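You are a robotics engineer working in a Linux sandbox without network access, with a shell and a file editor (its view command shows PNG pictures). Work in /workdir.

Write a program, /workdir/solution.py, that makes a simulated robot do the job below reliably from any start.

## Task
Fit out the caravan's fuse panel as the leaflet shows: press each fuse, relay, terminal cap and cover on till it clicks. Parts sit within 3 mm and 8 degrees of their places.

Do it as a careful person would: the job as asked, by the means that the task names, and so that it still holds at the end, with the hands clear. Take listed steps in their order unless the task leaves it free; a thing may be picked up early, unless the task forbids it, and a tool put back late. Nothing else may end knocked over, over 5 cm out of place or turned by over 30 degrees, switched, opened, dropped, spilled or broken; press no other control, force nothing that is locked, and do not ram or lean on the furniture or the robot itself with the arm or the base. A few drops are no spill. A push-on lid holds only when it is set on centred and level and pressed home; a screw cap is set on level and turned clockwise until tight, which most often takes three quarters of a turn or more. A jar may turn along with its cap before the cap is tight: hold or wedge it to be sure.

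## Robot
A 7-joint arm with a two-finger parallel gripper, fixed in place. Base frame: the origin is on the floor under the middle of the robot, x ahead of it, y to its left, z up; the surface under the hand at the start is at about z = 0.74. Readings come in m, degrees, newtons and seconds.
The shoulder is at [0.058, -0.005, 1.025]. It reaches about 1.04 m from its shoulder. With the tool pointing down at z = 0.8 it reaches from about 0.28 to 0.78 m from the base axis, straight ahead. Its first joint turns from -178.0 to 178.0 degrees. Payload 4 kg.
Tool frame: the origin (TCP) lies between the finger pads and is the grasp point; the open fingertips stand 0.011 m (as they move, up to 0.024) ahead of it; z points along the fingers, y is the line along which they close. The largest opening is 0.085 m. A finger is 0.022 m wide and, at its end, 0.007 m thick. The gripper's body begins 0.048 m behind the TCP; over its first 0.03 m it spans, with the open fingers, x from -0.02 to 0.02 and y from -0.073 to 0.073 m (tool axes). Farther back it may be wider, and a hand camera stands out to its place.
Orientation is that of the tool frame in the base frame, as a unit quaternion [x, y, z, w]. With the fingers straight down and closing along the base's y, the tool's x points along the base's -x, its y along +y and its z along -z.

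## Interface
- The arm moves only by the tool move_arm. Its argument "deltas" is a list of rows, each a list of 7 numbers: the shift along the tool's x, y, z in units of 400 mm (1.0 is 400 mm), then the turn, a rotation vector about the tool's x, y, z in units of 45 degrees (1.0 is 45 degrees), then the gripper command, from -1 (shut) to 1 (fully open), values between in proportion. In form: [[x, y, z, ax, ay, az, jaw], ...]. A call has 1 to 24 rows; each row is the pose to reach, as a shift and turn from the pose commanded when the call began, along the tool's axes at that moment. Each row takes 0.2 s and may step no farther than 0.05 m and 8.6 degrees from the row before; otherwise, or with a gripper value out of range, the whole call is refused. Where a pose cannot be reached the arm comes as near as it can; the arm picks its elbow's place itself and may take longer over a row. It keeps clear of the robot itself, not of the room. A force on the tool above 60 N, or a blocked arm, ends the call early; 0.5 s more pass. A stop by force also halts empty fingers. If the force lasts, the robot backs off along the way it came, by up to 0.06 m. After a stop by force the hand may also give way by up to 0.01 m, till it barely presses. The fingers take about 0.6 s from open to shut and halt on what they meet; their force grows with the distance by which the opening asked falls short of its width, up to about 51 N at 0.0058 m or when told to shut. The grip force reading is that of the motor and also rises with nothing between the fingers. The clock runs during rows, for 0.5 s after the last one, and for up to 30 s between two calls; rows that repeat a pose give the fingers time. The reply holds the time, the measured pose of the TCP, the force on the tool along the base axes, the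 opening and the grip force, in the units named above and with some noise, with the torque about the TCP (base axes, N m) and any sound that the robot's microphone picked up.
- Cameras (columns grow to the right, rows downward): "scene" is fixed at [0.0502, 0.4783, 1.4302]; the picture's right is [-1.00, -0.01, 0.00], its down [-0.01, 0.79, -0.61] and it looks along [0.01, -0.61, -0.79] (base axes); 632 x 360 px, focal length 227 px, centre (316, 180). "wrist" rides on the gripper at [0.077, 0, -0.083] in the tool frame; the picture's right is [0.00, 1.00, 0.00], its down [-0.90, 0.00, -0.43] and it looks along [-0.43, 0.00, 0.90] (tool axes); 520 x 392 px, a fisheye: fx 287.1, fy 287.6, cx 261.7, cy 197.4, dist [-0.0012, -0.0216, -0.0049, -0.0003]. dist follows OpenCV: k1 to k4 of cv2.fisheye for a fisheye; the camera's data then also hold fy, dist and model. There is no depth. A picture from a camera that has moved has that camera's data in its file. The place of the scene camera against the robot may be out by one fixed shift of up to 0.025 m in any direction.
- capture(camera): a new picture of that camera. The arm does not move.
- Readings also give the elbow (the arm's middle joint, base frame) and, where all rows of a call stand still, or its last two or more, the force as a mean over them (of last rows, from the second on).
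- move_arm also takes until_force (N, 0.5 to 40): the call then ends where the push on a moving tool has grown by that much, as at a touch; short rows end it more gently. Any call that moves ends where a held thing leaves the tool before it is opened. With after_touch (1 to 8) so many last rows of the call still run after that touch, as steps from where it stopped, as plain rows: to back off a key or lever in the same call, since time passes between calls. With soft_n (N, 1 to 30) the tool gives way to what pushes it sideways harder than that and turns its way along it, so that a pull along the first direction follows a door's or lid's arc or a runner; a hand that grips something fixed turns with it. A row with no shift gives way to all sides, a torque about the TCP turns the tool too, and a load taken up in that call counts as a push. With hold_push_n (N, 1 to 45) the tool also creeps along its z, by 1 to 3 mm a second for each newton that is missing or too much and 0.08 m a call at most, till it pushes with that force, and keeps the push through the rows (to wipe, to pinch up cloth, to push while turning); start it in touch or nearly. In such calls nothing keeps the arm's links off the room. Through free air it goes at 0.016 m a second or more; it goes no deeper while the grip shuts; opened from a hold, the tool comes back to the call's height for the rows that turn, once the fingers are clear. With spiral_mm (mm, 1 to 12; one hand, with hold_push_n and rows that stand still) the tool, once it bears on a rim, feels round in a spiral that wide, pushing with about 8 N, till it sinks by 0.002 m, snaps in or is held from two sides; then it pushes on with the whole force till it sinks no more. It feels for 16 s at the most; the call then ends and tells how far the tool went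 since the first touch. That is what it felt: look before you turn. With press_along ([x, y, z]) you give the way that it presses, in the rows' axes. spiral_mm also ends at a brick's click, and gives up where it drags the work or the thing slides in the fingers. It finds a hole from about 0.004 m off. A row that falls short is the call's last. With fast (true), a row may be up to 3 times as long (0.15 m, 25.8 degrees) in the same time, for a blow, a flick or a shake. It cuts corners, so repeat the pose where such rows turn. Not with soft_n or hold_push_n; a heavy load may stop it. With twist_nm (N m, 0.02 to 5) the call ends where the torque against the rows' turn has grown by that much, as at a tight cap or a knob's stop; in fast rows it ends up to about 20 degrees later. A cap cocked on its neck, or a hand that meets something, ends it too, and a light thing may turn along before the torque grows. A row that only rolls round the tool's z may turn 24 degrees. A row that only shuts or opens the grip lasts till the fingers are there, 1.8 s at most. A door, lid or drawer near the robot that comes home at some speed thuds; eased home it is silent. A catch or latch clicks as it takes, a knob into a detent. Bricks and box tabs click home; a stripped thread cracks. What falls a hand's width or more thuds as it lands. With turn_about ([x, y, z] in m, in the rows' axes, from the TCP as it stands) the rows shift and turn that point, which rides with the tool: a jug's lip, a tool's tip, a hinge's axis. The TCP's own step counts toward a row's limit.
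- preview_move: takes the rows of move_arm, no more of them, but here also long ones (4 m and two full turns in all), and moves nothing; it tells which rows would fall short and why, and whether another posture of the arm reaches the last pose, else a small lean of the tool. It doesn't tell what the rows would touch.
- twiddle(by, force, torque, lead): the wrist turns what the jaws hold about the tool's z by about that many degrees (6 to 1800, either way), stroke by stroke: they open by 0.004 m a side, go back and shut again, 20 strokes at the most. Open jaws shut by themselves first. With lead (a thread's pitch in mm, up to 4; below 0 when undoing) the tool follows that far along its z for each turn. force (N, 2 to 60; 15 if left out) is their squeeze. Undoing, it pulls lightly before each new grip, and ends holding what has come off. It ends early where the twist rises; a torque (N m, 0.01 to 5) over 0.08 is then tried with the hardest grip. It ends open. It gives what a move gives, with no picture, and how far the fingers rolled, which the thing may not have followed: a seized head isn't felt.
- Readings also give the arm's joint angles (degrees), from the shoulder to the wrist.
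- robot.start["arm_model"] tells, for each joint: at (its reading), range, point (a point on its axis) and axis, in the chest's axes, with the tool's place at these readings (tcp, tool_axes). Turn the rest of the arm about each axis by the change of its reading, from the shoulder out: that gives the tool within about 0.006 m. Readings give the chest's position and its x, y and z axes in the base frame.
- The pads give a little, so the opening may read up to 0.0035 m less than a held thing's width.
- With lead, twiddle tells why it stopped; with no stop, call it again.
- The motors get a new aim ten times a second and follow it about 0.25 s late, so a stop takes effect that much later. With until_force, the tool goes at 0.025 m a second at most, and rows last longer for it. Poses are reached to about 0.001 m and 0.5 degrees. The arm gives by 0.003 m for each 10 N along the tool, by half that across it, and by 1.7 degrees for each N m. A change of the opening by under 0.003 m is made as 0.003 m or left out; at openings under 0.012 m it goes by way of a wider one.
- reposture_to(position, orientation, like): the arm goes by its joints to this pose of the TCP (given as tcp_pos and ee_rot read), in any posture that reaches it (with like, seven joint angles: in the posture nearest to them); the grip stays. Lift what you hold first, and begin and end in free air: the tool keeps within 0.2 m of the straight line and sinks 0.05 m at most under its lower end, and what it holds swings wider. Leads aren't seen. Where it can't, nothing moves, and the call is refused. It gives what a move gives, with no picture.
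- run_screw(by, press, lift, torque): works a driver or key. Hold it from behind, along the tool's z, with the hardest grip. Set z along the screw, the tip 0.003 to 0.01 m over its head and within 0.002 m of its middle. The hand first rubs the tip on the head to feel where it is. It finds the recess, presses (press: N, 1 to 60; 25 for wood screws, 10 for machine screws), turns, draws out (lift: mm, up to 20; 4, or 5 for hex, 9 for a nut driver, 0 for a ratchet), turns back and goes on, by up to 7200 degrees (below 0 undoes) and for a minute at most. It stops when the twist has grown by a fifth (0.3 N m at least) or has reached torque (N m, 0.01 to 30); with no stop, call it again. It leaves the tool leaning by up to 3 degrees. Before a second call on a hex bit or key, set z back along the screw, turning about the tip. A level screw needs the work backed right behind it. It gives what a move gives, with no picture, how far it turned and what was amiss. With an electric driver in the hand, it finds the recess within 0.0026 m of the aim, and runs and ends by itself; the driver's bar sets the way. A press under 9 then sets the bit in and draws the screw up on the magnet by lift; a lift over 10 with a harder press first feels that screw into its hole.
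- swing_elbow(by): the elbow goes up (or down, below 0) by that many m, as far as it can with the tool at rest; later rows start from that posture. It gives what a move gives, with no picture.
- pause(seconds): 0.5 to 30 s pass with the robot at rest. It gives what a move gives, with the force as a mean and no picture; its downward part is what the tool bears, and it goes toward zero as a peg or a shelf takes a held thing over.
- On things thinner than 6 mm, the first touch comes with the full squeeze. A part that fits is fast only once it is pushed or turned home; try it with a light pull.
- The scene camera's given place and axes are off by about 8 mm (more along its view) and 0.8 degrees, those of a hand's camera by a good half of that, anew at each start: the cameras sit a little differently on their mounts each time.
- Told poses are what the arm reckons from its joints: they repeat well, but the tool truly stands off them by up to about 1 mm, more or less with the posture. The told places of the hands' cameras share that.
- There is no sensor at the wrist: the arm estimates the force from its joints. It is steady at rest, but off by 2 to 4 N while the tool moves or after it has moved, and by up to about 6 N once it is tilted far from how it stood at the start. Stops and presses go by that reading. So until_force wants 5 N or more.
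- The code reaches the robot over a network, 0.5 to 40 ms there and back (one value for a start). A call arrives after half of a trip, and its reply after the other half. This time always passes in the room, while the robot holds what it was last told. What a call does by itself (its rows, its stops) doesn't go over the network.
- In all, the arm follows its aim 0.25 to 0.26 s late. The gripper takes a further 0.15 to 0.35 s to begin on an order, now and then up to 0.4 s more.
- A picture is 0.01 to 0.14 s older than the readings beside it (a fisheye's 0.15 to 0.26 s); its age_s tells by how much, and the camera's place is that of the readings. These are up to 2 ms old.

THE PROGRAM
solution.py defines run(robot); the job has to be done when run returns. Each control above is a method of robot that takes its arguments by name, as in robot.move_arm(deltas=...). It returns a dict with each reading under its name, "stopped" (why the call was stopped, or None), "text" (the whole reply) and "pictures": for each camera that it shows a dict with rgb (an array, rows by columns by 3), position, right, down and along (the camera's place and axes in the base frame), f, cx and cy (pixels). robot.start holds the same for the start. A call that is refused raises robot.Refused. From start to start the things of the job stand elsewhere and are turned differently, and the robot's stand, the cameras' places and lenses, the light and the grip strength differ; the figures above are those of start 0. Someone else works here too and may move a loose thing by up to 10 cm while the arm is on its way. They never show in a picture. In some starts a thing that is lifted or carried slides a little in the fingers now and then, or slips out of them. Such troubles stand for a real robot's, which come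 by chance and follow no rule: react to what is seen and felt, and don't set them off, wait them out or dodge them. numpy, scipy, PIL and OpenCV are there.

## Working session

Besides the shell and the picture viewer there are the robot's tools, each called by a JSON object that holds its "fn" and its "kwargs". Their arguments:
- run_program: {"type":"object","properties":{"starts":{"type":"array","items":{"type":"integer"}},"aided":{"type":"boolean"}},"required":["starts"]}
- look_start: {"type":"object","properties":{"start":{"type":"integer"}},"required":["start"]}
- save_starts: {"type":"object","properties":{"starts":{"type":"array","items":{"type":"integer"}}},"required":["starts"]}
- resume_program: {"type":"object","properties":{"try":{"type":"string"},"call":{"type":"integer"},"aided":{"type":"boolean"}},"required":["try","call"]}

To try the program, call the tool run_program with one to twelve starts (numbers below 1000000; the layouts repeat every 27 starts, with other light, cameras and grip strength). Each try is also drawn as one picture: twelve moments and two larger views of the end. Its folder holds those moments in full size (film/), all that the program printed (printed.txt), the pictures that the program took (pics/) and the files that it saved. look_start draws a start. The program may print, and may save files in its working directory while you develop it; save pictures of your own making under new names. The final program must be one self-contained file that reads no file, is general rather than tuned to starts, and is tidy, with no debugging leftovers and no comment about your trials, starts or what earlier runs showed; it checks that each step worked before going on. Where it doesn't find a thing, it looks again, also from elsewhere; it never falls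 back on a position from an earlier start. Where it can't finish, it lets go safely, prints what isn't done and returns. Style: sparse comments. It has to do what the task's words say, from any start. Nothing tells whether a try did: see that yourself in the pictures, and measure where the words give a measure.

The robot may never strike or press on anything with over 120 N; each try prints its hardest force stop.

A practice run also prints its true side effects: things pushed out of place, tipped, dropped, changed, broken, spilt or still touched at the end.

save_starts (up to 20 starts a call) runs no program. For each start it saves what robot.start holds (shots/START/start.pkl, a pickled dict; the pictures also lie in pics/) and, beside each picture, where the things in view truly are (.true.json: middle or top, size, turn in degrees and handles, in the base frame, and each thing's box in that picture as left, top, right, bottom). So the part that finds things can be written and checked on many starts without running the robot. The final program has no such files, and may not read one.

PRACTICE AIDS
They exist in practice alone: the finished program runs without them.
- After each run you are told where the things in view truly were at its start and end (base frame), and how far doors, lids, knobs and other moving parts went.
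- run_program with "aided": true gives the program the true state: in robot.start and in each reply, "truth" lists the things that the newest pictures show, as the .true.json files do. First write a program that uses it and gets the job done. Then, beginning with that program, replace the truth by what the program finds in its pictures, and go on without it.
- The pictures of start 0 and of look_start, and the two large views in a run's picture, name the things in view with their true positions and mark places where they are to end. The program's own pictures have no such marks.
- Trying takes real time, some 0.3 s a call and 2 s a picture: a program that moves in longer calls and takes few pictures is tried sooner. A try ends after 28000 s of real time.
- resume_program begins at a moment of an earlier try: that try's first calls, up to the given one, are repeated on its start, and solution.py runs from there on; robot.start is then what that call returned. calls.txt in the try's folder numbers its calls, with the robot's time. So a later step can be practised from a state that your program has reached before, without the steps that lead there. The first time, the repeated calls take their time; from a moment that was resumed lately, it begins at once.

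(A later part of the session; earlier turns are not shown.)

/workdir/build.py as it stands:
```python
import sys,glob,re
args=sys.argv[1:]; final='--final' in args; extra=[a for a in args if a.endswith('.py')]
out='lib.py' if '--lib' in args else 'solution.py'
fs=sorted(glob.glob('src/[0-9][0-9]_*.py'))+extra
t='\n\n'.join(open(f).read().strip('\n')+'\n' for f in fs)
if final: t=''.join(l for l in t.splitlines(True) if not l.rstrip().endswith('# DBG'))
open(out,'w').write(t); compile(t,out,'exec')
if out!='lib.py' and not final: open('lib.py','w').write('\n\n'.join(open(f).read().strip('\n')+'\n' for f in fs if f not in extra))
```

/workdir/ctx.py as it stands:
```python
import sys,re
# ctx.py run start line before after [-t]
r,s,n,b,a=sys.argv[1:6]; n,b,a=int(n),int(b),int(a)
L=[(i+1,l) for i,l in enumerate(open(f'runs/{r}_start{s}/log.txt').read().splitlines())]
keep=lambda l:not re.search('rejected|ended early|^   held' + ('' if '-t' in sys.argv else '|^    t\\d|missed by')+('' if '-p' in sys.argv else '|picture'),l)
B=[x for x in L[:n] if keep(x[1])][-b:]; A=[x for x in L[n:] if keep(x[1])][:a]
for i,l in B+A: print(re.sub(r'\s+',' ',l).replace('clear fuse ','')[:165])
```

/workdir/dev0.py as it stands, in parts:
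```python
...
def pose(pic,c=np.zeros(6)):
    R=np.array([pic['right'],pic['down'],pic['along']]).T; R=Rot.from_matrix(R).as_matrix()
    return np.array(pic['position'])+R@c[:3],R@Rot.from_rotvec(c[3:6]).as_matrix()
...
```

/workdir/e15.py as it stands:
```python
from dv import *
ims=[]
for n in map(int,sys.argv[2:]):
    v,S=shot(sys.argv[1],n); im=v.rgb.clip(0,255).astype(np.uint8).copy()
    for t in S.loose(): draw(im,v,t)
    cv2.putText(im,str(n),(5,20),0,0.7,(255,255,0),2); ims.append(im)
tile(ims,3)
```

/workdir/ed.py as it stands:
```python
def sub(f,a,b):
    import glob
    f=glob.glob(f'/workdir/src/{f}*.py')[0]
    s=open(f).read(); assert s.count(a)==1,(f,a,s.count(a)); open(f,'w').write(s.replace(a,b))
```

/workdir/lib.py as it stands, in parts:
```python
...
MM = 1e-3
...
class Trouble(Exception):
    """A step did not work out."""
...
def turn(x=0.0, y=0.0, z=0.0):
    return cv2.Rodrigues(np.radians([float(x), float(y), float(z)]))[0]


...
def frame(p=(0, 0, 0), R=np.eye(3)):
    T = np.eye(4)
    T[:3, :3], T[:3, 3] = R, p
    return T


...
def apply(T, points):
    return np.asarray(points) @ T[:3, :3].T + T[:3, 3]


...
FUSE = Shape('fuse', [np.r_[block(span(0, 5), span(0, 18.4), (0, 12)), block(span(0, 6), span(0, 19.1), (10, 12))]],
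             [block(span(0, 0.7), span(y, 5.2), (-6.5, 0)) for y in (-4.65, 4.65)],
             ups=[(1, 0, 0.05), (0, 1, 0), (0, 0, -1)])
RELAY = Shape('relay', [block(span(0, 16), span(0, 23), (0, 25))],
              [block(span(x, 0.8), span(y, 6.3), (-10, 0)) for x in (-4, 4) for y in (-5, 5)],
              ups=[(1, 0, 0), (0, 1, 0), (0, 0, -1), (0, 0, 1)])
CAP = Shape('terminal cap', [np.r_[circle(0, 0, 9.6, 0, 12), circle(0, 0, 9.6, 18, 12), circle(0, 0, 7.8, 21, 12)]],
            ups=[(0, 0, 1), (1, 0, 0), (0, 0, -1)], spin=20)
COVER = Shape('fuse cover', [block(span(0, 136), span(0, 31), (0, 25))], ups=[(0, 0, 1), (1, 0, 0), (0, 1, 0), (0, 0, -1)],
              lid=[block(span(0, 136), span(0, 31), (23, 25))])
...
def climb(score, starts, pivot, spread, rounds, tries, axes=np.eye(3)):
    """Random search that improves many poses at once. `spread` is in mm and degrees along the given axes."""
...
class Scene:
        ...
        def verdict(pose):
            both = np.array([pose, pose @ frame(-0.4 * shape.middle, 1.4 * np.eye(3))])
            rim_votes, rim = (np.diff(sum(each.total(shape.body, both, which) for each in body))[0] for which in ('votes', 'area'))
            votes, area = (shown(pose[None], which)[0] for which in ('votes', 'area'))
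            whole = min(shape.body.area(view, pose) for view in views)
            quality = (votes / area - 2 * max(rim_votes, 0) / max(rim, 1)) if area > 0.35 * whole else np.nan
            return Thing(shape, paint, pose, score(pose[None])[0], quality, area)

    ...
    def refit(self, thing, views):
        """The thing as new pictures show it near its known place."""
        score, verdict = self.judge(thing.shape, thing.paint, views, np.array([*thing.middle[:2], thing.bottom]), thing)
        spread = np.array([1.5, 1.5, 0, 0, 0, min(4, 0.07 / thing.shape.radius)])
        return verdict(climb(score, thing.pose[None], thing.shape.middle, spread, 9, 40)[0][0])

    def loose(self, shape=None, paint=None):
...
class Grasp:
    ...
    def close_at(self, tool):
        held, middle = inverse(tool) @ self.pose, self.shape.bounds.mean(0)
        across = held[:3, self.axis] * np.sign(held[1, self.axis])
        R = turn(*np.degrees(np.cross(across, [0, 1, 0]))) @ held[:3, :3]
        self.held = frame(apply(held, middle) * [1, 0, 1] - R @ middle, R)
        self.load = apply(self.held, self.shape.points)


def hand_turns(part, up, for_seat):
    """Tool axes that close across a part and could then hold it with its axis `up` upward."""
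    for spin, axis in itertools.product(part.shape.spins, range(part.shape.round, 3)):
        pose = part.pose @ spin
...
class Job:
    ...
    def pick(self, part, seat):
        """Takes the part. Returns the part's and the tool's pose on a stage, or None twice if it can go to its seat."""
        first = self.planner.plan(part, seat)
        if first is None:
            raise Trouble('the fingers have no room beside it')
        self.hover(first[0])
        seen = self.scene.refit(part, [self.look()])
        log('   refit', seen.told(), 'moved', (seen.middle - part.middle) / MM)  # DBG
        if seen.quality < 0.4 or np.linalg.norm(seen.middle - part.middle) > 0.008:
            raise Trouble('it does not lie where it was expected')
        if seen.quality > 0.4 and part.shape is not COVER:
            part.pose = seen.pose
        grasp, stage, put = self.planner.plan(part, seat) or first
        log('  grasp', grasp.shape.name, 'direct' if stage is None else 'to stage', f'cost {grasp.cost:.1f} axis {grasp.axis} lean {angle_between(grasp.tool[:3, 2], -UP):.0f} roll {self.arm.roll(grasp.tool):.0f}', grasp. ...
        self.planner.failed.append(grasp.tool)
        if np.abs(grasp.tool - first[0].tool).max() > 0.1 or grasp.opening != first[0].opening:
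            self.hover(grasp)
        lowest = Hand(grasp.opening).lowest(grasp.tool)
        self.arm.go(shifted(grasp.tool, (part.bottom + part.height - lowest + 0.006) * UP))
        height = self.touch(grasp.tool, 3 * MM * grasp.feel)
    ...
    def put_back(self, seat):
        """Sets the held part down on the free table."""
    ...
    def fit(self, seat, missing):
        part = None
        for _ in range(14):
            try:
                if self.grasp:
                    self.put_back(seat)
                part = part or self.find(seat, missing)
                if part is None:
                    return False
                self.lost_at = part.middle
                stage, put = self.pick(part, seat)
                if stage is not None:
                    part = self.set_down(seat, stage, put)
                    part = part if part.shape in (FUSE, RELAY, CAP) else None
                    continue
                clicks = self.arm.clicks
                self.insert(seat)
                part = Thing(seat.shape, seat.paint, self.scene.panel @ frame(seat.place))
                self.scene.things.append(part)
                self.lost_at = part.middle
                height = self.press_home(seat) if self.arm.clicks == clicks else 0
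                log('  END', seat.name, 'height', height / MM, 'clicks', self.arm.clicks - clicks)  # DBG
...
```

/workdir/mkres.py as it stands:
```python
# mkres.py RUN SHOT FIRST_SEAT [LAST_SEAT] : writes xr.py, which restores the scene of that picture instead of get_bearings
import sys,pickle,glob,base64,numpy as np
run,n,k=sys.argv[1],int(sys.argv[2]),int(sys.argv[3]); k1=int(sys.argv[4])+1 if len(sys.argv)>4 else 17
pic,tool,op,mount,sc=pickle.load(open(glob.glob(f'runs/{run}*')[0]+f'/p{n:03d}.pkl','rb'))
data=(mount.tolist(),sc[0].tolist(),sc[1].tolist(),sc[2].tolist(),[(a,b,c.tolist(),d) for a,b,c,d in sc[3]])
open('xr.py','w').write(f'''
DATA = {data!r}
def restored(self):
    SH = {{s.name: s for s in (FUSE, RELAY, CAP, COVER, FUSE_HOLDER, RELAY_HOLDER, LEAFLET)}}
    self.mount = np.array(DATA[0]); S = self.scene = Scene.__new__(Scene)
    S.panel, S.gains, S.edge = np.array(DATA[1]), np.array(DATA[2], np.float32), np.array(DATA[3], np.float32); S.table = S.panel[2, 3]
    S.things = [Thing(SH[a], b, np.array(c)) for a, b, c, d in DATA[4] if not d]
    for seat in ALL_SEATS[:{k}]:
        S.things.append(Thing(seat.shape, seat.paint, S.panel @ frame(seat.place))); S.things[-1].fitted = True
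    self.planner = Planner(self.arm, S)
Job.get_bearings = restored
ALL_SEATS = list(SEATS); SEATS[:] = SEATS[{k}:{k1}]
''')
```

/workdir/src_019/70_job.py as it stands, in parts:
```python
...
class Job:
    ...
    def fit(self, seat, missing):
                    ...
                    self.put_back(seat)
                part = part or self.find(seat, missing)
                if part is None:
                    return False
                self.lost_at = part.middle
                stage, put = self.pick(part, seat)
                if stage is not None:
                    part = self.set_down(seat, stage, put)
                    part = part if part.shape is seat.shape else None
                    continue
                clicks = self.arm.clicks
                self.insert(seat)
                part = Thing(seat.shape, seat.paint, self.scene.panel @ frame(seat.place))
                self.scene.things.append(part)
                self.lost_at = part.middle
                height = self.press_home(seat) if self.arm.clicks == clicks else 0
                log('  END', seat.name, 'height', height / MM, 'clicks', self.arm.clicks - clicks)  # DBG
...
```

View /workdir/v/a.png

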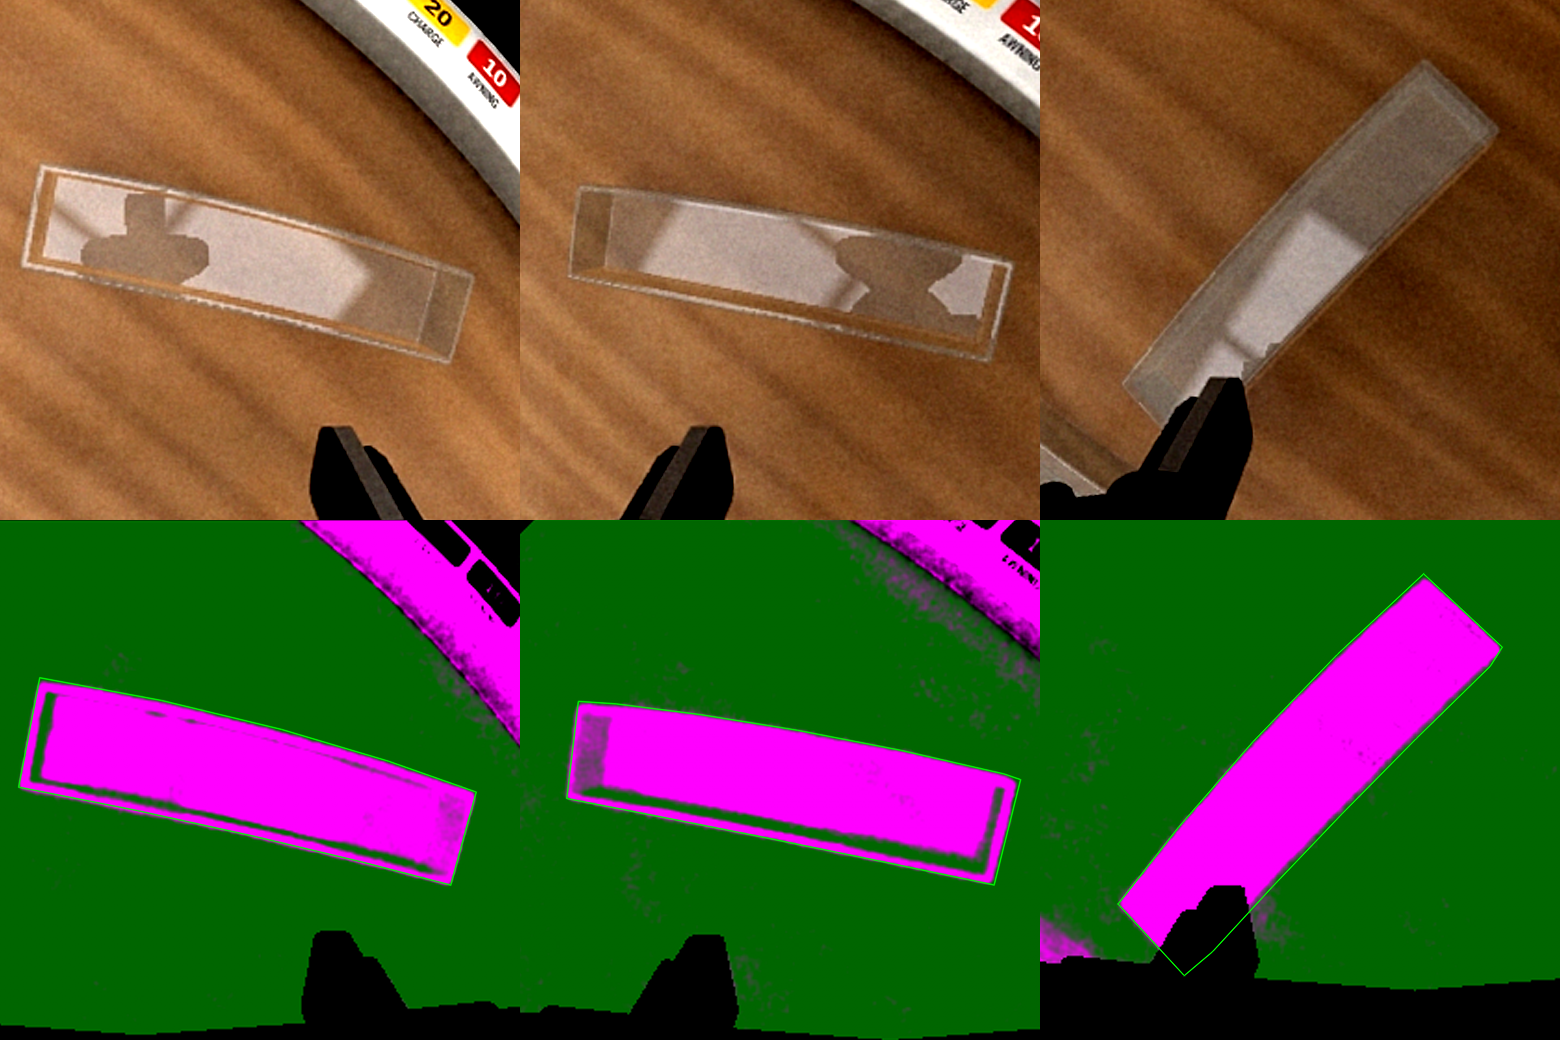

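```bash
cd /workdir && python3 - <<'E'
from ed import sub
sub('60',"""        self.load = apply(self.held, self.shape.points)
""","""        self.load = apply(self.held, self.shape.points)

    def turn_over(self):
        \"\"\"Takes the held part to be the other way up.\"\"\"
        self.held = self.held @ frame(2 * self.shape.middle, turn(x=180))
""")
sub('70',"""        if seen.quality < 0.4 or np.linalg.norm(seen.middle - part.middle) > 0.008:
            raise Trouble('it does not lie where it was expected')
        if seen.quality > 0.4 and part.shape is not COVER:
""","""        moved = np.linalg.norm(seen.middle - part.middle)
        if seen.quality < 0.4 or moved > 8 * MM:
            raise Trouble('it does not lie where it was expected')
        if seen.quality > 0.4 and (moved > 2 * MM or part.shape is not COVER):
""")
sub('70',"""        part = None
        for _ in range(14):
            try:
                if self.grasp:
                    self.put_back(seat)
""","""        part, misfits = None, 0
        for _ in range(22):
            try:
                if self.grasp:
                    misfits += 1
                    if misfits % 2 or seat.shape.blades:
                        self.put_back(seat)
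                    else:
                        self.grasp.turn_over()  # the pictures don't tell which side of a hood is open
                        part = self.put_back(seat)
""")
sub('70',"part = part if part.shape in (FUSE, RELAY, CAP) else None","part = part if part.shape is seat.shape else None")
E
python3 build.py xr.py
```

```text
(no output)
```

{"fn": "resume_program", "kwargs": {"try": "019_start17", "call": 829}}

```text
start 17: the program ran to its end; ended at 1177 s after 114 calls; force stops 0; side effects: none; picture: runs/022_start17/film.png
truly, at the start (base frame, m): red fuse middle [0.693, 0.204, 0.743], turned -49.0 degrees; orange fuse middle [0.699, 0.367, 0.743], turned 60.0 degrees; blue fuse middle [0.407, 0.664, 0.743], turned 2.0 degrees; red fuse middle [0.425, 0.416, 0.743], turned -71.0 degrees; yellow fuse middle [0.316, -0.088, 0.743], turned -113.0 degrees; blue fuse middle [0.429, -0.04, 0.743], turned -53.0 degrees; green fuse middle [0.357, 0.307, 0.743], turned 75.0 degrees; orange fuse middle [0.404, 0.259, 0.743], turned 115.0 degrees; yellow fuse middle [0.542, 0.665, 0.743], turned -160.0 degrees; red fuse middle [0.63, 0.06, 0.743], turned -86.0 degrees; black relay middle [0.587, -0.158, 0.748], turned -77.0 degrees; purple relay middle [0.713, -0.111, 0.748], turned 150.0 degrees; black relay middle [0.662, -0.254, 0.748], turned 158.0 degrees; red terminal cap middle [0.472, 0.071, 0.751], turned 88.0 degrees; black terminal cap middle [0.672, 0.152, 0.751], turned -34.0 degrees; fuse cover middle [0.595, 0.546, 0.752], turned -81.0 degrees
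truly, at the end (base frame, m): red fuse middle [0.58, 0.28, 0.78], turned -90.0 degrees; orange fuse middle [0.58, 0.332, 0.778], turned -90.0 degrees; blue fuse middle [0.52, 0.358, 0.779], turned -90.0 degrees; red fuse middle [0.58, 0.358, 0.778], turned -90.0 degrees; yellow fuse middle [0.52, 0.28, 0.778], turned -90.0 degrees; blue fuse middle [0.58, 0.306, 0.779], turned -90.0 degrees; green fuse middle [0.52, 0.332, 0.779], turned -90.0 degrees; orange fuse middle [0.52, 0.306, 0.779], turned -90.0 degrees; yellow fuse middle [0.58, 0.254, 0.778], turned -90.0 degrees; red fuse middle [0.52, 0.254, 0.78], turned -90.0 degrees; black relay middle [0.594, 0.198, 0.787], turned -90.0 degrees; purple relay middle [0.549, 0.198, 0.787], turned -90.0 degrees; black relay middle [0.506, 0.198, 0.786], turned 90.0 degrees; red terminal cap middle [0.58, 0.142, 0.779], turned 45.0 degrees; black terminal cap middle [0.52, 0.142, 0.779], turned -76.0 degrees; fuse cover middle [0.58, 0.306, 0.781], turned -90.0 degrees
cover of the front row: it does not sit in the fingers as planned
cover of the front row: it does not sit in the fingers as planned
Every part has clicked home.
```

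```bash
cd /workdir && python3 ctx.py 022 17 1 1 150 | cut -c1-130 | head -60
```

```text
SEAT cover of the front row 1004
 seen cover at [0.7163 0.5148 0.7555] yaw -4.5 up [0. 1. 0.] q 0.90 n 25327
 refit cover at [0.7201 0.5143 0.7555] yaw -4.7 up [0. 1. 0.] q 0.95 n 8215 moved [ 3.8706 -0.5341 0. ]
 grasp fuse cover to stage cost 7.1 axis 2 lean 27 roll 135 [0.7128 0.5118 0.7727] 0.035 False
 height at grasp -0.3082
 set down at height -4.531
 refit cover at [0.4284 0.3549 0.808 ] yaw -131.6 up [1. 0. 0.] q nan n 0 moved [-0.1422 2.322 0. ]
 grasp fuse cover to stage cost 8.0 axis 1 lean 25 roll 0 [0.4466 0.3698 0.83 ] 0.041 False
 height at grasp -0.8237
 set down at height -0.7673
 refit cover at [0.3978 0.2745 0.7525] yaw 116.8 up [0. 0. 1.] q 0.88 n 8624 moved [-1.5533 2.3505 0. ]
 grasp fuse cover direct cost 0.4 axis 1 lean 0 roll -102 [0.3978 0.2745 0.7726] 0.041 False
 height at grasp -0.08462
 touched 13.4 over the mouth [-0.1 0.6 20.6]
 TROUBLE cover of the front row it does not sit in the fingers as planned
 set down at height 0.1006
 seen cover at [0.4191 0.2872 0.7525] yaw 103.1 up [0. 0. 1.] q 0.76 n 28151
 refit cover at [0.4191 0.2881 0.7525] yaw 103.2 up [0. 0. 1.] q 0.86 n 8833 moved [-0.065 0.8544 0. ]
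 grasp fuse cover direct cost 0.5 axis 1 lean 0 roll -116 [0.4191 0.2872 0.7726] 0.041 False
 height at grasp -0.3846
 touched 13.2 over the mouth [-0.2 0.3 20.4]
 TROUBLE cover of the front row it does not sit in the fingers as planned
 set down at height -0.2
 refit cover at [0.4185 0.2919 0.7525] yaw -77.1 up [ 0. 0. -1.] q 0.84 n 7319 moved [-0.4255 4.0846 0. ]
 grasp fuse cover to stage cost 2.2 axis 1 lean 25 roll -115 [0.42 0.2851 0.769 ] 0.041 False
 height at grasp -0.2237
 set down at height -4.567
 refit cover at [0.4258 0.3575 0.808 ] yaw 131.9 up [1. 0. 0.] q nan n 0 moved [-2.6957 4.9269 0. ]
 grasp fuse cover to stage cost 2.6 axis 1 lean 65 roll 92 [0.4392 0.3414 0.8149] 0.041 False
 height at grasp -0.2367
 set down at height 0.3251
 refit cover at [0.4196 0.2886 0.7525] yaw 103.2 up [0. 0. 1.] q 0.98 n 8827 moved [0.7006 0.8102 0. ]
 grasp fuse cover direct cost 0.5 axis 1 lean 0 roll -116 [0.4189 0.2878 0.7726] 0.041 False
 height at grasp -0.5846
 touched -4.9 over the mouth [ 0.3 -0.2 2.3]
 slide [0. 0. 0.] [ 0.2 -0.1 2.2]
 press [0.1 0.1 2. ] [ 0.3 -2.7 10.1]
 press [0. 0.1 1.8] [ 0.1 -2.6 13.8]
 press [0. 0.1 1.8] [ 0.7 -2.1 17.2]
 press [ 0.5 -0. 0.6] [ 1.2 -1.9 19.1]
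 END cover of the front row height 0 clicks 1
```

```bash
cd /workdir && python3 - <<'E'
from ed import sub
sub('50',"""        return verdict(climb(score, thing.pose[None], thing.shape.middle, spread, 9, 40)[0][0])
""","""        seen = verdict(climb(score, thing.pose[None], thing.shape.middle, spread, 9, 40)[0][0])
        if np.isnan(seen.quality):
            seen.pose = thing.pose
        return seen
""")
sub('50','"""The thing as new pictures show it near its known place."""','"""The thing as new pictures show it near its known place; its quality is NaN where they can\'t show it."""')
sub('70',"if seen.quality > 0.4 and (moved > 2 * MM or part.shape is not COVER):","if moved > 2 * MM or part.shape is not COVER:")
E
python3 build.py
```

```text
(no output)
```

{"fn": "run_program", "kwargs": {"starts": [54,55,56,57,58,59,60,61,62,63,64,65]}}

```text
start 54: the program ran to its end; ended at 909 s after 732 calls; force stops 0; side effects: none; picture: runs/023_start54/film.png
truly, at the start (base frame, m): red fuse middle [0.688, -0.188, 0.743], turned -164.0 degrees; orange fuse middle [0.693, 0.157, 0.743], turned -31.0 degrees; blue fuse middle [0.599, 0.294, 0.743], turned -170.0 degrees; yellow fuse middle [0.745, -0.314, 0.743], turned -52.0 degrees; blue fuse middle [0.557, -0.43, 0.743], turned 55.0 degrees; green fuse middle [0.495, 0.427, 0.743], turned 151.0 degrees; orange fuse middle [0.661, -0.479, 0.743], turned -16.0 degrees; yellow fuse middle [0.427, 0.044, 0.743], turned -107.0 degrees; red fuse middle [0.466, -0.292, 0.743], turned 98.0 degrees; black relay middle [0.581, -0.173, 0.748], turned 75.0 degrees; purple relay middle [0.667, -0.235, 0.748], turned 174.0 degrees; black relay middle [0.632, -0.152, 0.748], turned -103.0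 degrees; red terminal cap middle [0.676, -0.128, 0.751], turned 165.0 degrees; black terminal cap middle [0.718, -0.451, 0.751], turned 107.0 degrees; fuse cover middle [0.666, -0.016, 0.752], turned 78.0 degrees; fuse cover middle [0.7, 0.387, 0.752], turned 16.0 degrees
truly, at the end (base frame, m): red fuse middle [0.58, 0.03, 0.779], turned -90.0 degrees; orange fuse middle [0.58, 0.082, 0.779], turned -90.0 degrees; blue fuse middle [0.58, 0.056, 0.778], turned -90.0 degrees; red fuse middle [0.58, 0.108, 0.778], turned -90.0 degrees; yellow fuse middle [0.52, 0.03, 0.78], turned -90.0 degrees; blue fuse middle [0.52, 0.108, 0.779], turned -90.0 degrees; green fuse middle [0.52, 0.082, 0.779], turned 90.0 degrees; orange fuse middle [0.52, 0.056, 0.779], turned -90.0 degrees; yellow fuse middle [0.58, 0.004, 0.778], turned -90.0 degrees; red fuse middle [0.52, 0.004, 0.778], turned -90.0 degrees; black relay middle [0.506, -0.052, 0.787], turned -90.0 degrees; purple relay middle [0.55, -0.052, 0.787], turned -90.0 degrees; black relay middle [0.594, -0.052, 0.787], turned -90.0 degrees; red terminal cap middle [0.58, -0.108, 0.779], turned 152.0 degrees; black terminal cap middle [0.52, -0.108, 0.779], turned 75.0 degrees; fuse cover middle [0.58, 0.056, 0.781], turned 90.0 degrees
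green fuse in place 2 of the front row: the part slipped out of the fingers
cover of the back row: the fingers did not close on it squarely
Every part has clicked home.

start 55: the program ran to its end; ended at 952 s after 749 calls; force stops 0; side effects: none; picture: runs/023_start55/film.png
truly, at the start (base frame, m): red fuse middle [0.287, -0.338, 0.743], turned 101.0 degrees; orange fuse middle [0.622, -0.431, 0.743], turned -43.0 degrees; blue fuse middle [0.543, -0.466, 0.743], turned -52.0 degrees; red fuse middle [0.576, -0.148, 0.743], turned 77.0 degrees; green fuse middle [0.475, -0.207, 0.743], turned -109.0 degrees; orange fuse middle [0.512, -0.54, 0.743], turned 64.0 degrees; black relay middle [0.366, -0.776, 0.748], turned 102.0 degrees; purple relay middle [0.252, -0.447, 0.748], turned 114.0 degrees; black relay middle [0.442, -0.572, 0.748], turned -2.0 degrees; red terminal cap middle [0.196, -0.722, 0.751], turned -65.0 degrees; black terminal cap middle [0.2, -0.389, 0.751], turned -44.0 degrees; fuse cover middle [0.776, -0.275, 0.752], turned 48.0 degrees; fuse cover middle [0.679, -0.277, 0.752], turned -136.0 degrees; fuse holder middle [0.643, -0.17, 0.746], turned -135.0 degrees
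truly, at the end (base frame, m): red fuse middle [0.441, -0.365, 0.779], turned -135.0 degrees; orange fuse middle [0.539, -0.352, 0.778], turned -135.0 degrees; blue fuse middle [0.52, -0.37, 0.779], turned -135.0 degrees; red fuse middle [0.557, -0.334, 0.779], turned -135.0 degrees; yellow fuse middle [0.459, -0.346, 0.778], turned -135.0 degrees; blue fuse middle [0.515, -0.292, 0.778], turned -135.0 degrees; green fuse middle [0.496, -0.31, 0.779], turned -135.0 degrees; orange fuse middle [0.478, -0.328, 0.778], turned -135.0 degrees; yellow fuse middle [0.483, -0.407, 0.779], turned -135.0 degrees; red fuse middle [0.502, -0.389, 0.778], turned -135.0 degrees; black relay middle [0.391, -0.395, 0.787], turned -135.0 degrees; purple relay middle [0.422, -0.425, 0.787], turned -135.0 degrees; black relay middle [0.454, -0.457, 0.787], turned -135.0 degrees; red terminal cap middle [0.404, -0.487, 0.779], turned -61.0 degrees; black terminal cap middle [0.362, -0.444, 0.779], turned -45.0 degrees; fuse cover middle [0.478, -0.328, 0.781], turned 45.0 degrees
yellow fuse in place 4 of the front row: the fingers did not close on it squarely
Every part has clicked home.

start 56: the program ran to its end; ended at 888 s after 722 calls; force stops 0; side effects: none; picture: runs/023_start56/film.png
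truly, at the start (base frame, m): red fuse middle [0.282, -0.379, 0.743], turned 42.0 degrees; orange fuse middle [0.684, -0.294, 0.743], turned -6.0 degrees; red fuse middle [0.58, -0.208, 0.743], turned -7.0 degrees; yellow fuse middle [0.375, -0.332, 0.743], turned 112.0 degrees; blue fuse middle [0.43, -0.528, 0.743], turned 140.0 degrees; orange fuse middle [0.317, -0.424, 0.743], turned 127.0 degrees; yellow fuse middle [0.601, -0.408, 0.743], turned -47.0 degrees; red fuse middle [0.403, -0.278, 0.743], turned -58.0 degrees; black relay middle [0.224, -0.441, 0.748], turned 12.0 degrees; purple relay middle [0.438, -0.677, 0.748], turned 91.0 degrees; black relay middle [0.345, -0.709, 0.748], turned 82.0 degrees; red terminal cap middle [0.259, -0.65, 0.751], turned -12.0 degrees; black terminal cap middle [0.117, -0.603, 0.751], turned 169.0 degrees; fuse cover middle [0.722, -0.193, 0.752], turned -152.0 degrees; fuse cover middle [0.869, -0.252, 0.752], turned -58.0 degrees; fuse holder middle [0.276, -0.537, 0.746], turned -135.0 degrees
truly, at the end (base frame, m): red fuse middle [0.477, -0.329, 0.779], turned -135.0 degrees; orange fuse middle [0.574, -0.317, 0.779], turned -135.0 degrees; blue fuse middle [0.55, -0.256, 0.778], turned -135.0 degrees; red fuse middle [0.593, -0.299, 0.778], turned -135.0 degrees; yellow fuse middle [0.495, -0.311, 0.779], turned -135.0 degrees; blue fuse middle [0.556, -0.335, 0.778], turned -135.0 degrees; green fuse middle [0.531, -0.274, 0.779], turned -135.0 degrees; orange fuse middle [0.513, -0.293, 0.778], turned -135.0 degrees; yellow fuse middle [0.519, -0.372, 0.778], turned -135.0 degrees; red fuse middle [0.537, -0.354, 0.778], turned -135.0 degrees; black relay middle [0.489, -0.421, 0.787], turned -135.0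 degrees; purple relay middle [0.458, -0.39, 0.787], turned -135.0 degrees; black relay middle [0.427, -0.359, 0.787], turned -135.0 degrees; red terminal cap middle [0.44, -0.451, 0.779], turned -28.0 degrees; black terminal cap middle [0.397, -0.409, 0.779], turned 180.0 degrees; fuse cover middle [0.556, -0.335, 0.781], turned -135.0 degrees
Every part has clicked home.

start 57: the program ran to its end; ended at 929 s after 730 calls; force stops 0; side effects: none; picture: runs/023_start57/film.png
truly, at the start (base frame, m): red fuse middle [0.671, -0.18, 0.743], turned 101.0 degrees; orange fuse middle [0.542, 0.346, 0.743], turned -114.0 degrees; blue fuse middle [0.4, 0.313, 0.743], turned 71.0 degrees; red fuse middle [0.494, 0.431, 0.743], turned 27.0 degrees; yellow fuse middle [0.363, -0.236, 0.743], turned -139.0 degrees; blue fuse middle [0.591, -0.448, 0.743], turned -146.0 degrees; green fuse middle [0.71, 0.097, 0.743], turned 93.0 degrees; orange fuse middle [0.406, -0.035, 0.743], turned 104.0 degrees; yellow fuse middle [0.39, 0.058, 0.743], turned 40.0 degrees; red fuse middle [0.667, -0.458, 0.743], turned -137.0 degrees; black relay middle [0.668, -0.02, 0.748], turned 86.0 degrees; purple relay middle [0.744, -0.228, 0.748], turned 63.0 degrees; black relay middle [0.614, -0.379, 0.748], turned 27.0 degrees; red terminal cap middle [0.548, -0.401, 0.751], turned 33.0 degrees; black terminal cap middle [0.473, -0.153, 0.751], turned -97.0 degrees; fuse cover middle [0.607, 0.276, 0.752], turned -81.0 degrees
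truly, at the end (base frame, m): red fuse middle [0.58, 0.08, 0.779], turned -90.0 degrees; blue fuse middle [0.58, 0.106, 0.779], turned -90.0 degrees; yellow fuse middle [0.52, 0.08, 0.778], turned -90.0 degrees; blue fuse middle [0.52, 0.158, 0.778], turned -90.0 degrees; green fuse middle [0.52, 0.132, 0.778], turned -90.0 degrees; orange fuse middle [0.52, 0.106, 0.779], turned -90.0 degrees; yellow fuse middle [0.58, 0.054, 0.778], turned -90.0 degrees; red fuse middle [0.519, 0.054, 0.779], turned -90.0 degrees; black relay middle [0.594, -0.002, 0.787], turned -90.0 degrees; purple relay middle [0.55, -0.002, 0.787], turned -90.0 degrees; black relay middle [0.506, -0.002, 0.787], turned -90.0 degrees; red terminal cap middle [0.58, -0.058, 0.779], turned 45.0 degrees; black terminal cap middle [0.52, -0.058, 0.779], turned -123.0 degrees; fuse cover middle [0.58, 0.106, 0.781], turned -90.0 degrees; fuse cover middle [0.52, 0.106, 0.781], turned -90.0 degrees; fuse holder middle [0.428, 0.337, 0.746], turned -85.0 degrees
Every part has clicked home.

start 58: the program ran to its end; ended at 874 s after 737 calls; force stops 0; side effects: none; picture: runs/023_start58/film.png
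truly, at the start (base frame, m): red fuse middle [0.438, -0.096, 0.743], turned -6.0 degrees; orange fuse middle [0.772, 0.167, 0.743], turned -93.0 degrees; blue fuse middle [0.407, 0.265, 0.743], turned -14.0 degrees; red fuse middle [0.437, 0.213, 0.743], turned -94.0 degrees; yellow fuse middle [0.725, -0.263, 0.743], turned 29.0 degrees; blue fuse middle [0.406, 0.024, 0.743], turned 162.0 degrees; green fuse middle [0.414, 0.081, 0.743], turned 26.0 degrees; orange fuse middle [0.356, -0.319, 0.743], turned -38.0 degrees; yellow fuse middle [0.752, 0.389, 0.743], turned 63.0 degrees; red fuse middle [0.67, -0.319, 0.743], turned 115.0 degrees; black relay middle [0.567, -0.444, 0.748], turned -103.0 degrees; purple relay middle [0.705, -0.155, 0.748], turned 8.0 degrees; black relay middle [0.435, -0.023, 0.748], turned -12.0 degrees; red terminal cap middle [0.655, -0.168, 0.751], turned -34.0 degrees; black terminal cap middle [0.464, -0.26, 0.751], turned 36.0 degrees; fuse cover middle [0.589, 0.446, 0.752], turned -146.0 degrees
truly, at the end (base frame, m): red fuse middle [0.58, 0.03, 0.78], turned -90.0 degrees; orange fuse middle [0.58, 0.082, 0.778], turned -90.0 degrees; blue fuse middle [0.52, 0.108, 0.779], turned -90.0 degrees; red fuse middle [0.58, 0.108, 0.778], turned -90.0 degrees; yellow fuse middle [0.58, 0.004, 0.778], turned -90.0 degrees; blue fuse middle [0.58, 0.056, 0.779], turned -90.0 degrees; green fuse middle [0.52, 0.082, 0.779], turned -90.0 degrees; orange fuse middle [0.52, 0.056, 0.779], turned -90.0 degrees; yellow fuse middle [0.52, 0.03, 0.779], turned -90.0 degrees; red fuse middle [0.52, 0.004, 0.779], turned -90.0 degrees; black relay middle [0.506, -0.052, 0.787], turned -90.0 degrees; purple relay middle [0.55, -0.052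, 0.787], turned -90.0 degrees; black relay middle [0.594, -0.052, 0.787], turned -90.0 degrees; red terminal cap middle [0.58, -0.108, 0.779], turned -57.0 degrees; black terminal cap middle [0.52, -0.108, 0.779], turned 45.0 degrees; fuse cover middle [0.52, 0.056, 0.781], turned 90.0 degrees
Every part has clicked home.

start 59: the program ran to its end; ended at 857 s after 698 calls; force stops 0; side effects: none; picture: runs/023_start59/film.png
truly, at the start (base frame, m): red fuse middle [0.035, -0.611, 0.743], turned -171.0 degrees; orange fuse middle [0.547, -0.19, 0.743], turned 138.0 degrees; blue fuse middle [0.385, -0.309, 0.743], turned 157.0 degrees; red fuse middle [0.461, -0.165, 0.743], turned 83.0 degrees; yellow fuse middle [0.347, -0.268, 0.743], turned -166.0 degrees; blue fuse middle [0.635, -0.398, 0.743], turned -28.0 degrees; green fuse middle [0.627, -0.029, 0.743], turned -44.0 degrees; orange fuse middle [0.278, -0.373, 0.743], turned 66.0 degrees; yellow fuse middle [0.438, -0.109, 0.743], turned -106.0 degrees; red fuse middle [0.151, -0.657, 0.743], turned 115.0 degrees; black relay middle [0.326, -0.326, 0.748], turned -166.0 degrees; purple relay middle [0.487, -0.547, 0.748], turned -61.0 degrees; black relay middle [0.546, -0.498, 0.748], turned -12.0 degrees; red terminal cap middle [0.236, -0.465, 0.751], turned -44.0 degrees; black terminal cap middle [0.254, -0.292, 0.751], turned 153.0 degrees; fuse cover middle [0.646, -0.286, 0.752], turned 28.0 degrees
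truly, at the end (base frame, m): red fuse middle [0.441, -0.365, 0.779], turned -135.0 degrees; orange fuse middle [0.539, -0.352, 0.778], turned -135.0 degrees; blue fuse middle [0.514, -0.291, 0.779], turned -135.0 degrees; red fuse middle [0.557, -0.333, 0.779], turned -135.0 degrees; yellow fuse middle [0.483, -0.407, 0.779], turned -135.0 degrees; blue fuse middle [0.52, -0.37, 0.778], turned -135.0 degrees; green fuse middle [0.496, -0.309, 0.779], turned -135.0 degrees; orange fuse middle [0.478, -0.328, 0.778], turned -135.0 degrees; yellow fuse middle [0.459, -0.346, 0.779], turned -135.0 degrees; red fuse middle [0.502, -0.389, 0.779], turned -135.0 degrees; black relay middle [0.391, -0.394, 0.787], turned -135.0 degrees; purple relay middle [0.423, -0.425, 0.787], turned -135.0 degrees; black relay middle [0.454, -0.457, 0.787], turned -135.0 degrees; red terminal cap middle [0.404, -0.486, 0.78], turned -58.0 degrees; black terminal cap middle [0.362, -0.444, 0.779], turned 121.0 degrees; fuse cover middle [0.52, -0.371, 0.781], turned 45.0 degrees
Every part has clicked home.

start 60: the program ran to its end; ended at 1011 s after 782 calls; force stops 0; side effects: none; picture: runs/023_start60/film.png
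truly, at the start (base frame, m): red fuse middle [0.549, -0.427, 0.743], turned 178.0 degrees; orange fuse middle [0.672, 0.095, 0.743], turned -104.0 degrees; blue fuse middle [0.339, 0.321, 0.743], turned 12.0 degrees; red fuse middle [0.404, 0.1, 0.743], turned 8.0 degrees; yellow fuse middle [0.619, -0.369, 0.743], turned 105.0 degrees; blue fuse middle [0.428, -0.352, 0.743], turned -8.0 degrees; green fuse middle [0.554, 0.157, 0.744], turned 86.0 degrees; orange fuse middle [0.704, -0.166, 0.743], turned 72.0 degrees; yellow fuse middle [0.503, 0.251, 0.743], turned 84.0 degrees; red fuse middle [0.677, -0.208, 0.743], turned 109.0 degrees; black relay middle [0.417, -0.43, 0.748], turned -79.0 degrees; purple relay middle [0.653, 0.026, 0.748], turned 14.0 degrees; black relay middle [0.681, -0.09, 0.748], turned -65.0 degrees; red terminal cap middle [0.407, -0.076, 0.751], turned -157.0 degrees; black terminal cap middle [0.604, -0.181, 0.751], turned 47.0 degrees; fuse cover middle [0.619, 0.287, 0.752], turned -77.0 degrees
truly, at the end (base frame, m): red fuse middle [0.52, 0.004, 0.779], turned -90.0 degrees; blue fuse middle [0.58, 0.056, 0.778], turned 90.0 degrees; yellow fuse middle [0.52, 0.03, 0.778], turned -90.0 degrees; blue fuse middle [0.52, 0.108, 0.778], turned -90.0 degrees; green fuse middle [0.52, 0.082, 0.779], turned -90.0 degrees; orange fuse middle [0.52, 0.056, 0.779], turned -90.0 degrees; yellow fuse middle [0.58, 0.004, 0.778], turned -90.0 degrees; red fuse middle [0.58, 0.03, 0.778], turned -90.0 degrees; black relay middle [0.506, -0.052, 0.787], turned 90.0 degrees; purple relay middle [0.55, -0.052, 0.787], turned -90.0 degrees; black relay middle [0.594, -0.052, 0.787], turned -90.0 degrees; red terminal cap middle [0.58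, -0.108, 0.779], turned -170.0 degrees; black terminal cap middle [0.52, -0.108, 0.779], turned 36.0 degrees; fuse cover middle [0.58, 0.056, 0.781], turned -90.0 degrees; fuse cover middle [0.52, 0.056, 0.781], turned -90.0 degrees; fuse holder middle [0.542, 0.322, 0.746], turned -98.0 degrees
blue fuse in place 3 of the back row: it did not click
black relay in socket 3: the part slipped out of the fingers
Every part has clicked home.

start 61: the program ran to its end; ended at 893 s after 717 calls; force stops 0; side effects: none; picture: runs/023_start61/film.png
truly, at the start (base frame, m): red fuse middle [0.44, -0.164, 0.743], turned 133.0 degrees; orange fuse middle [0.555, 0.137, 0.743], turned 95.0 degrees; blue fuse middle [0.678, -0.082, 0.743], turned -119.0 degrees; red fuse middle [0.767, 0.226, 0.743], turned 86.0 degrees; yellow fuse middle [0.708, -0.185, 0.743], turned 108.0 degrees; blue fuse middle [0.489, -0.544, 0.743], turned 58.0 degrees; green fuse middle [0.649, 0.24, 0.743], turned 134.0 degrees; orange fuse middle [0.694, -0.505, 0.743], turned -157.0 degrees; yellow fuse middle [0.438, 0.059, 0.743], turned -163.0 degrees; red fuse middle [0.378, -0.121, 0.743], turned 91.0 degrees; black relay middle [0.566, -0.582, 0.748], turned -108.0 degrees; purple relay middle [0.635, -0.09, 0.748], turned 81.0 degrees; black relay middle [0.629, -0.212, 0.748], turned -88.0 degrees; red terminal cap middle [0.737, -0.353, 0.751], turned -132.0 degrees; black terminal cap middle [0.369, -0.507, 0.751], turned -21.0 degrees; fuse cover middle [0.648, 0.321, 0.752], turned -32.0 degrees
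truly, at the end (base frame, m): red fuse middle [0.58, -0.02, 0.778], turned -90.0 degrees; orange fuse middle [0.58, 0.032, 0.779], turned -90.0 degrees; blue fuse middle [0.58, 0.006, 0.778], turned -90.0 degrees; red fuse middle [0.58, 0.058, 0.778], turned -90.0 degrees; yellow fuse middle [0.52, -0.02, 0.779], turned -90.0 degrees; blue fuse middle [0.52, 0.058, 0.779], turned 90.0 degrees; green fuse middle [0.52, 0.032, 0.779], turned -90.0 degrees; orange fuse middle [0.52, 0.006, 0.779], turned -90.0 degrees; yellow fuse middle [0.579, -0.046, 0.779], turned -90.0 degrees; red fuse middle [0.52, -0.046, 0.779], turned -90.0 degrees; black relay middle [0.506, -0.102, 0.787], turned -90.0 degrees; purple relay middle [0.55, -0.102, 0.787], turned -90.0 degrees; black relay middle [0.594, -0.102, 0.787], turned -90.0 degrees; red terminal cap middle [0.58, -0.158, 0.779], turned -166.0 degrees; black terminal cap middle [0.52, -0.158, 0.779], turned 15.0 degrees; fuse cover middle [0.52, 0.006, 0.781], turned -90.0 degrees
blue fuse in place 1 of the front row: the part slipped out of the fingers
green fuse in place 2 of the front row: the part slipped out of the fingers
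purple relay in socket 2: the part slipped out of the fingers
Every part has clicked home.

start 62: the program ran to its end; ended at 940 s after 758 calls; force stops 0; side effects: none; picture: runs/023_start62/film.png
truly, at the start (base frame, m): red fuse middle [0.179, -0.512, 0.743], turned -24.0 degrees; blue fuse middle [0.331, -0.365, 0.743], turned -103.0 degrees; yellow fuse middle [0.195, -0.69, 0.743], turned -130.0 degrees; blue fuse middle [0.359, -0.31, 0.743], turned -112.0 degrees; green fuse middle [0.679, -0.199, 0.743], turned 82.0 degrees; orange fuse middle [0.272, -0.585, 0.743], turned -176.0 degrees; yellow fuse middle [0.493, -0.2, 0.743], turned 125.0 degrees; red fuse middle [0.374, -0.674, 0.743], turned -91.0 degrees; black relay middle [0.579, -0.468, 0.748], turned -26.0 degrees; purple relay middle [0.359, -0.798, 0.748], turned 29.0 degrees; black relay middle [0.607, -0.419, 0.748], turned 8.0 degrees; red terminal cap middle [0.441, -0.547, 0.751], turned 171.0 degrees; black terminal cap middle [0.236, -0.76, 0.751], turned 149.0 degrees; fuse cover middle [0.567, -0.073, 0.752], turned 43.0 degrees; fuse cover middle [0.842, -0.185, 0.752], turned 180.0 degrees; fuse holder middle [0.276, -0.537, 0.746], turned -135.0 degrees
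truly, at the end (base frame, m): red fuse middle [0.476, -0.329, 0.778], turned -135.0 degrees; blue fuse middle [0.55, -0.256, 0.778], turned -135.0 degrees; yellow fuse middle [0.495, -0.311, 0.778], turned -135.0 degrees; blue fuse middle [0.556, -0.335, 0.778], turned -135.0 degrees; green fuse middle [0.532, -0.275, 0.779], turned -135.0 degrees; orange fuse middle [0.513, -0.292, 0.779], turned -135.0 degrees; yellow fuse middle [0.519, -0.372, 0.779], turned -135.0 degrees; red fuse middle [0.537, -0.353, 0.779], turned -135.0 degrees; black relay middle [0.489, -0.421, 0.787], turned -135.0 degrees; purple relay middle [0.458, -0.39, 0.787], turned -135.0 degrees; black relay middle [0.427, -0.359, 0.787], turned -135.0 degrees; red terminal cap middle [0.44, -0.451, 0.779], turned 152.0 degrees; black terminal cap middle [0.397, -0.409, 0.779], turned 88.0 degrees; fuse cover middle [0.556, -0.335, 0.781], turned 45.0 degrees; fuse cover middle [0.513, -0.293, 0.781], turned 45.0 degrees; fuse holder middle [0.679, -0.134, 0.746], turned -135.0 degrees
Every part has clicked home.

start 63: the program ran to its end; ended at 905 s after 728 calls; force stops 0; side effects: none; picture: runs/023_start63/film.png
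truly, at the start (base frame, m): red fuse middle [0.481, -0.109, 0.743], turned 5.0 degrees; orange fuse middle [0.386, 0.285, 0.743], turned -162.0 degrees; blue fuse middle [0.683, 0.207, 0.743], turned -107.0 degrees; red fuse middle [0.616, 0.348, 0.743], turned 30.0 degrees; yellow fuse middle [0.416, -0.248, 0.743], turned 153.0 degrees; blue fuse middle [0.443, 0.157, 0.743], turned -84.0 degrees; orange fuse middle [0.613, -0.351, 0.743], turned 38.0 degrees; yellow fuse middle [0.695, 0.153, 0.743], turned -55.0 degrees; red fuse middle [0.546, -0.021, 0.743], turned -76.0 degrees; black relay middle [0.421, 0.117, 0.748], turned 12.0 degrees; purple relay middle [0.664, -0.025, 0.748], turned -39.0 degrees; black relay middle [0.799, -0.312, 0.748], turned 46.0 degrees; red terminal cap middle [0.593, -0.309, 0.751], turned -177.0 degrees; black terminal cap middle [0.439, 0.003, 0.751], turned 33.0 degrees; fuse cover middle [0.587, 0.461, 0.752], turned 85.0 degrees; fuse cover middle [0.698, 0.358, 0.752], turned -86.0 degrees
truly, at the end (base frame, m): red fuse middle [0.52, 0.154, 0.778], turned -90.0 degrees; orange fuse middle [0.58, 0.232, 0.779], turned -90.0 degrees; blue fuse middle [0.58, 0.206, 0.778], turned -90.0 degrees; red fuse middle [0.58, 0.258, 0.779], turned -90.0 degrees; yellow fuse middle [0.52, 0.18, 0.779], turned -90.0 degrees; blue fuse middle [0.52, 0.258, 0.779], turned -90.0 degrees; green fuse middle [0.52, 0.232, 0.779], turned -90.0 degrees; orange fuse middle [0.52, 0.206, 0.778], turned -90.0 degrees; yellow fuse middle [0.58, 0.154, 0.779], turned -90.0 degrees; red fuse middle [0.58, 0.18, 0.779], turned -90.0 degrees; black relay middle [0.594, 0.098, 0.788], turned -90.0 degrees; purple relay middle [0.55, 0.098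, 0.787], turned -90.0 degrees; black relay middle [0.506, 0.098, 0.787], turned -90.0 degrees; red terminal cap middle [0.58, 0.042, 0.779], turned -178.0 degrees; black terminal cap middle [0.52, 0.042, 0.779], turned 0.0 degrees; fuse cover middle [0.52, 0.206, 0.781], turned 90.0 degrees
yellow fuse in place 5 of the back row: the part slipped out of the fingers
Every part has clicked home.

start 64: the program ran to its end; ended at 932 s after 729 calls; force stops 0; side effects: none; picture: runs/023_start64/film.png
truly, at the start (base frame, m): red fuse middle [0.671, -0.155, 0.743], turned 27.0 degrees; orange fuse middle [0.695, 0.022, 0.743], turned -48.0 degrees; blue fuse middle [0.471, 0.197, 0.743], turned 35.0 degrees; red fuse middle [0.349, 0.024, 0.743], turned 170.0 degrees; yellow fuse middle [0.592, -0.164, 0.743], turned 161.0 degrees; blue fuse middle [0.682, -0.209, 0.743], turned -152.0 degrees; green fuse middle [0.615, 0.369, 0.743], turned -120.0 degrees; orange fuse middle [0.72, -0.436, 0.743], turned -1.0 degrees; red fuse middle [0.654, -0.081, 0.743], turned 162.0 degrees; black relay middle [0.342, -0.114, 0.748], turned -27.0 degrees; purple relay middle [0.704, -0.396, 0.748], turned 11.0 degrees; black relay middle [0.509, -0.491, 0.748], turned -136.0 degrees; red terminal cap middle [0.601, -0.408, 0.751], turned 97.0 degrees; black terminal cap middle [0.676, -0.313, 0.751], turned 35.0 degrees; fuse cover middle [0.666, 0.323, 0.752], turned 177.0 degrees; fuse cover middle [0.397, 0.273, 0.752], turned 71.0 degrees
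truly, at the end (base frame, m): red fuse middle [0.52, 0.004, 0.778], turned -90.0 degrees; orange fuse middle [0.58, 0.082, 0.78], turned -90.0 degrees; blue fuse middle [0.58, 0.056, 0.779], turned -90.0 degrees; red fuse middle [0.58, 0.108, 0.779], turned -90.0 degrees; yellow fuse middle [0.52, 0.03, 0.778], turned -90.0 degrees; blue fuse middle [0.52, 0.108, 0.778], turned -90.0 degrees; green fuse middle [0.52, 0.082, 0.779], turned -90.0 degrees; orange fuse middle [0.52, 0.056, 0.779], turned -90.0 degrees; yellow fuse middle [0.579, 0.004, 0.779], turned -90.0 degrees; red fuse middle [0.58, 0.03, 0.779], turned -90.0 degrees; black relay middle [0.594, -0.052, 0.787], turned -90.0 degrees; purple relay middle [0.55, -0.052, 0.787], turned -90.0 degrees; black relay middle [0.506, -0.052, 0.787], turned -90.0 degrees; red terminal cap middle [0.58, -0.108, 0.779], turned 103.0 degrees; black terminal cap middle [0.52, -0.108, 0.779], turned 36.0 degrees; fuse cover middle [0.58, 0.056, 0.781], turned 90.0 degrees
red fuse in place 1 of the back row: the fingers did not close on it squarely
Every part has clicked home.

start 65: the program ran to its end; ended at 914 s after 734 calls; force stops 0; side effects: none; picture: runs/023_start65/film.png
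truly, at the start (base frame, m): orange fuse middle [0.632, 0.341, 0.743], turned -45.0 degrees; blue fuse middle [0.405, -0.053, 0.743], turned -15.0 degrees; red fuse middle [0.565, 0.353, 0.743], turned 167.0 degrees; yellow fuse middle [0.7, -0.257, 0.743], turned -70.0 degrees; blue fuse middle [0.693, -0.32, 0.743], turned 77.0 degrees; green fuse middle [0.609, 0.261, 0.743], turned 92.0 degrees; orange fuse middle [0.454, -0.286, 0.743], turned 82.0 degrees; yellow fuse middle [0.782, 0.269, 0.743], turned 51.0 degrees; red fuse middle [0.429, -0.377, 0.743], turned -111.0 degrees; black relay middle [0.438, -0.555, 0.748], turned -7.0 degrees; purple relay middle [0.533, -0.499, 0.748], turned 116.0 degrees; black relay middle [0.455, -0.235, 0.748], turned 179.0 degrees; red terminal cap middle [0.624, -0.468, 0.751], turned 156.0 degrees; black terminal cap middle [0.435, -0.175, 0.751], turned 147.0 degrees; fuse cover middle [0.624, 0.168, 0.752], turned 136.0 degrees; fuse cover middle [0.404, 0.118, 0.752], turned 92.0 degrees
truly, at the end (base frame, m): red fuse middle [0.58, 0.058, 0.779], turned -90.0 degrees; orange fuse middle [0.581, 0.032, 0.779], turned -90.0 degrees; blue fuse middle [0.58, 0.006, 0.779], turned -90.0 degrees; red fuse middle [0.579, -0.02, 0.779], turned -90.0 degrees; yellow fuse middle [0.58, -0.046, 0.779], turned -90.0 degrees; blue fuse middle [0.52, 0.058, 0.779], turned -90.0 degrees; green fuse middle [0.52, 0.032, 0.779], turned -90.0 degrees; orange fuse middle [0.52, 0.006, 0.779], turned -90.0 degrees; yellow fuse middle [0.52, -0.02, 0.779], turned -90.0 degrees; red fuse middle [0.52, -0.046, 0.778], turned -90.0 degrees; black relay middle [0.506, -0.102, 0.787], turned -90.0 degrees; purple relay middle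 [0.55, -0.102, 0.787], turned -90.0 degrees; black relay middle [0.594, -0.102, 0.787], turned -90.0 degrees; red terminal cap middle [0.58, -0.158, 0.78], turned 165.0 degrees; black terminal cap middle [0.52, -0.158, 0.779], turned 136.0 degrees; fuse cover middle [0.58, 0.006, 0.781], turned 90.0 degrees
red fuse in place 5 of the front row: the part slipped out of the fingers
black relay in socket 3: the part slipped out of the fingers
Every part has clicked home.
```

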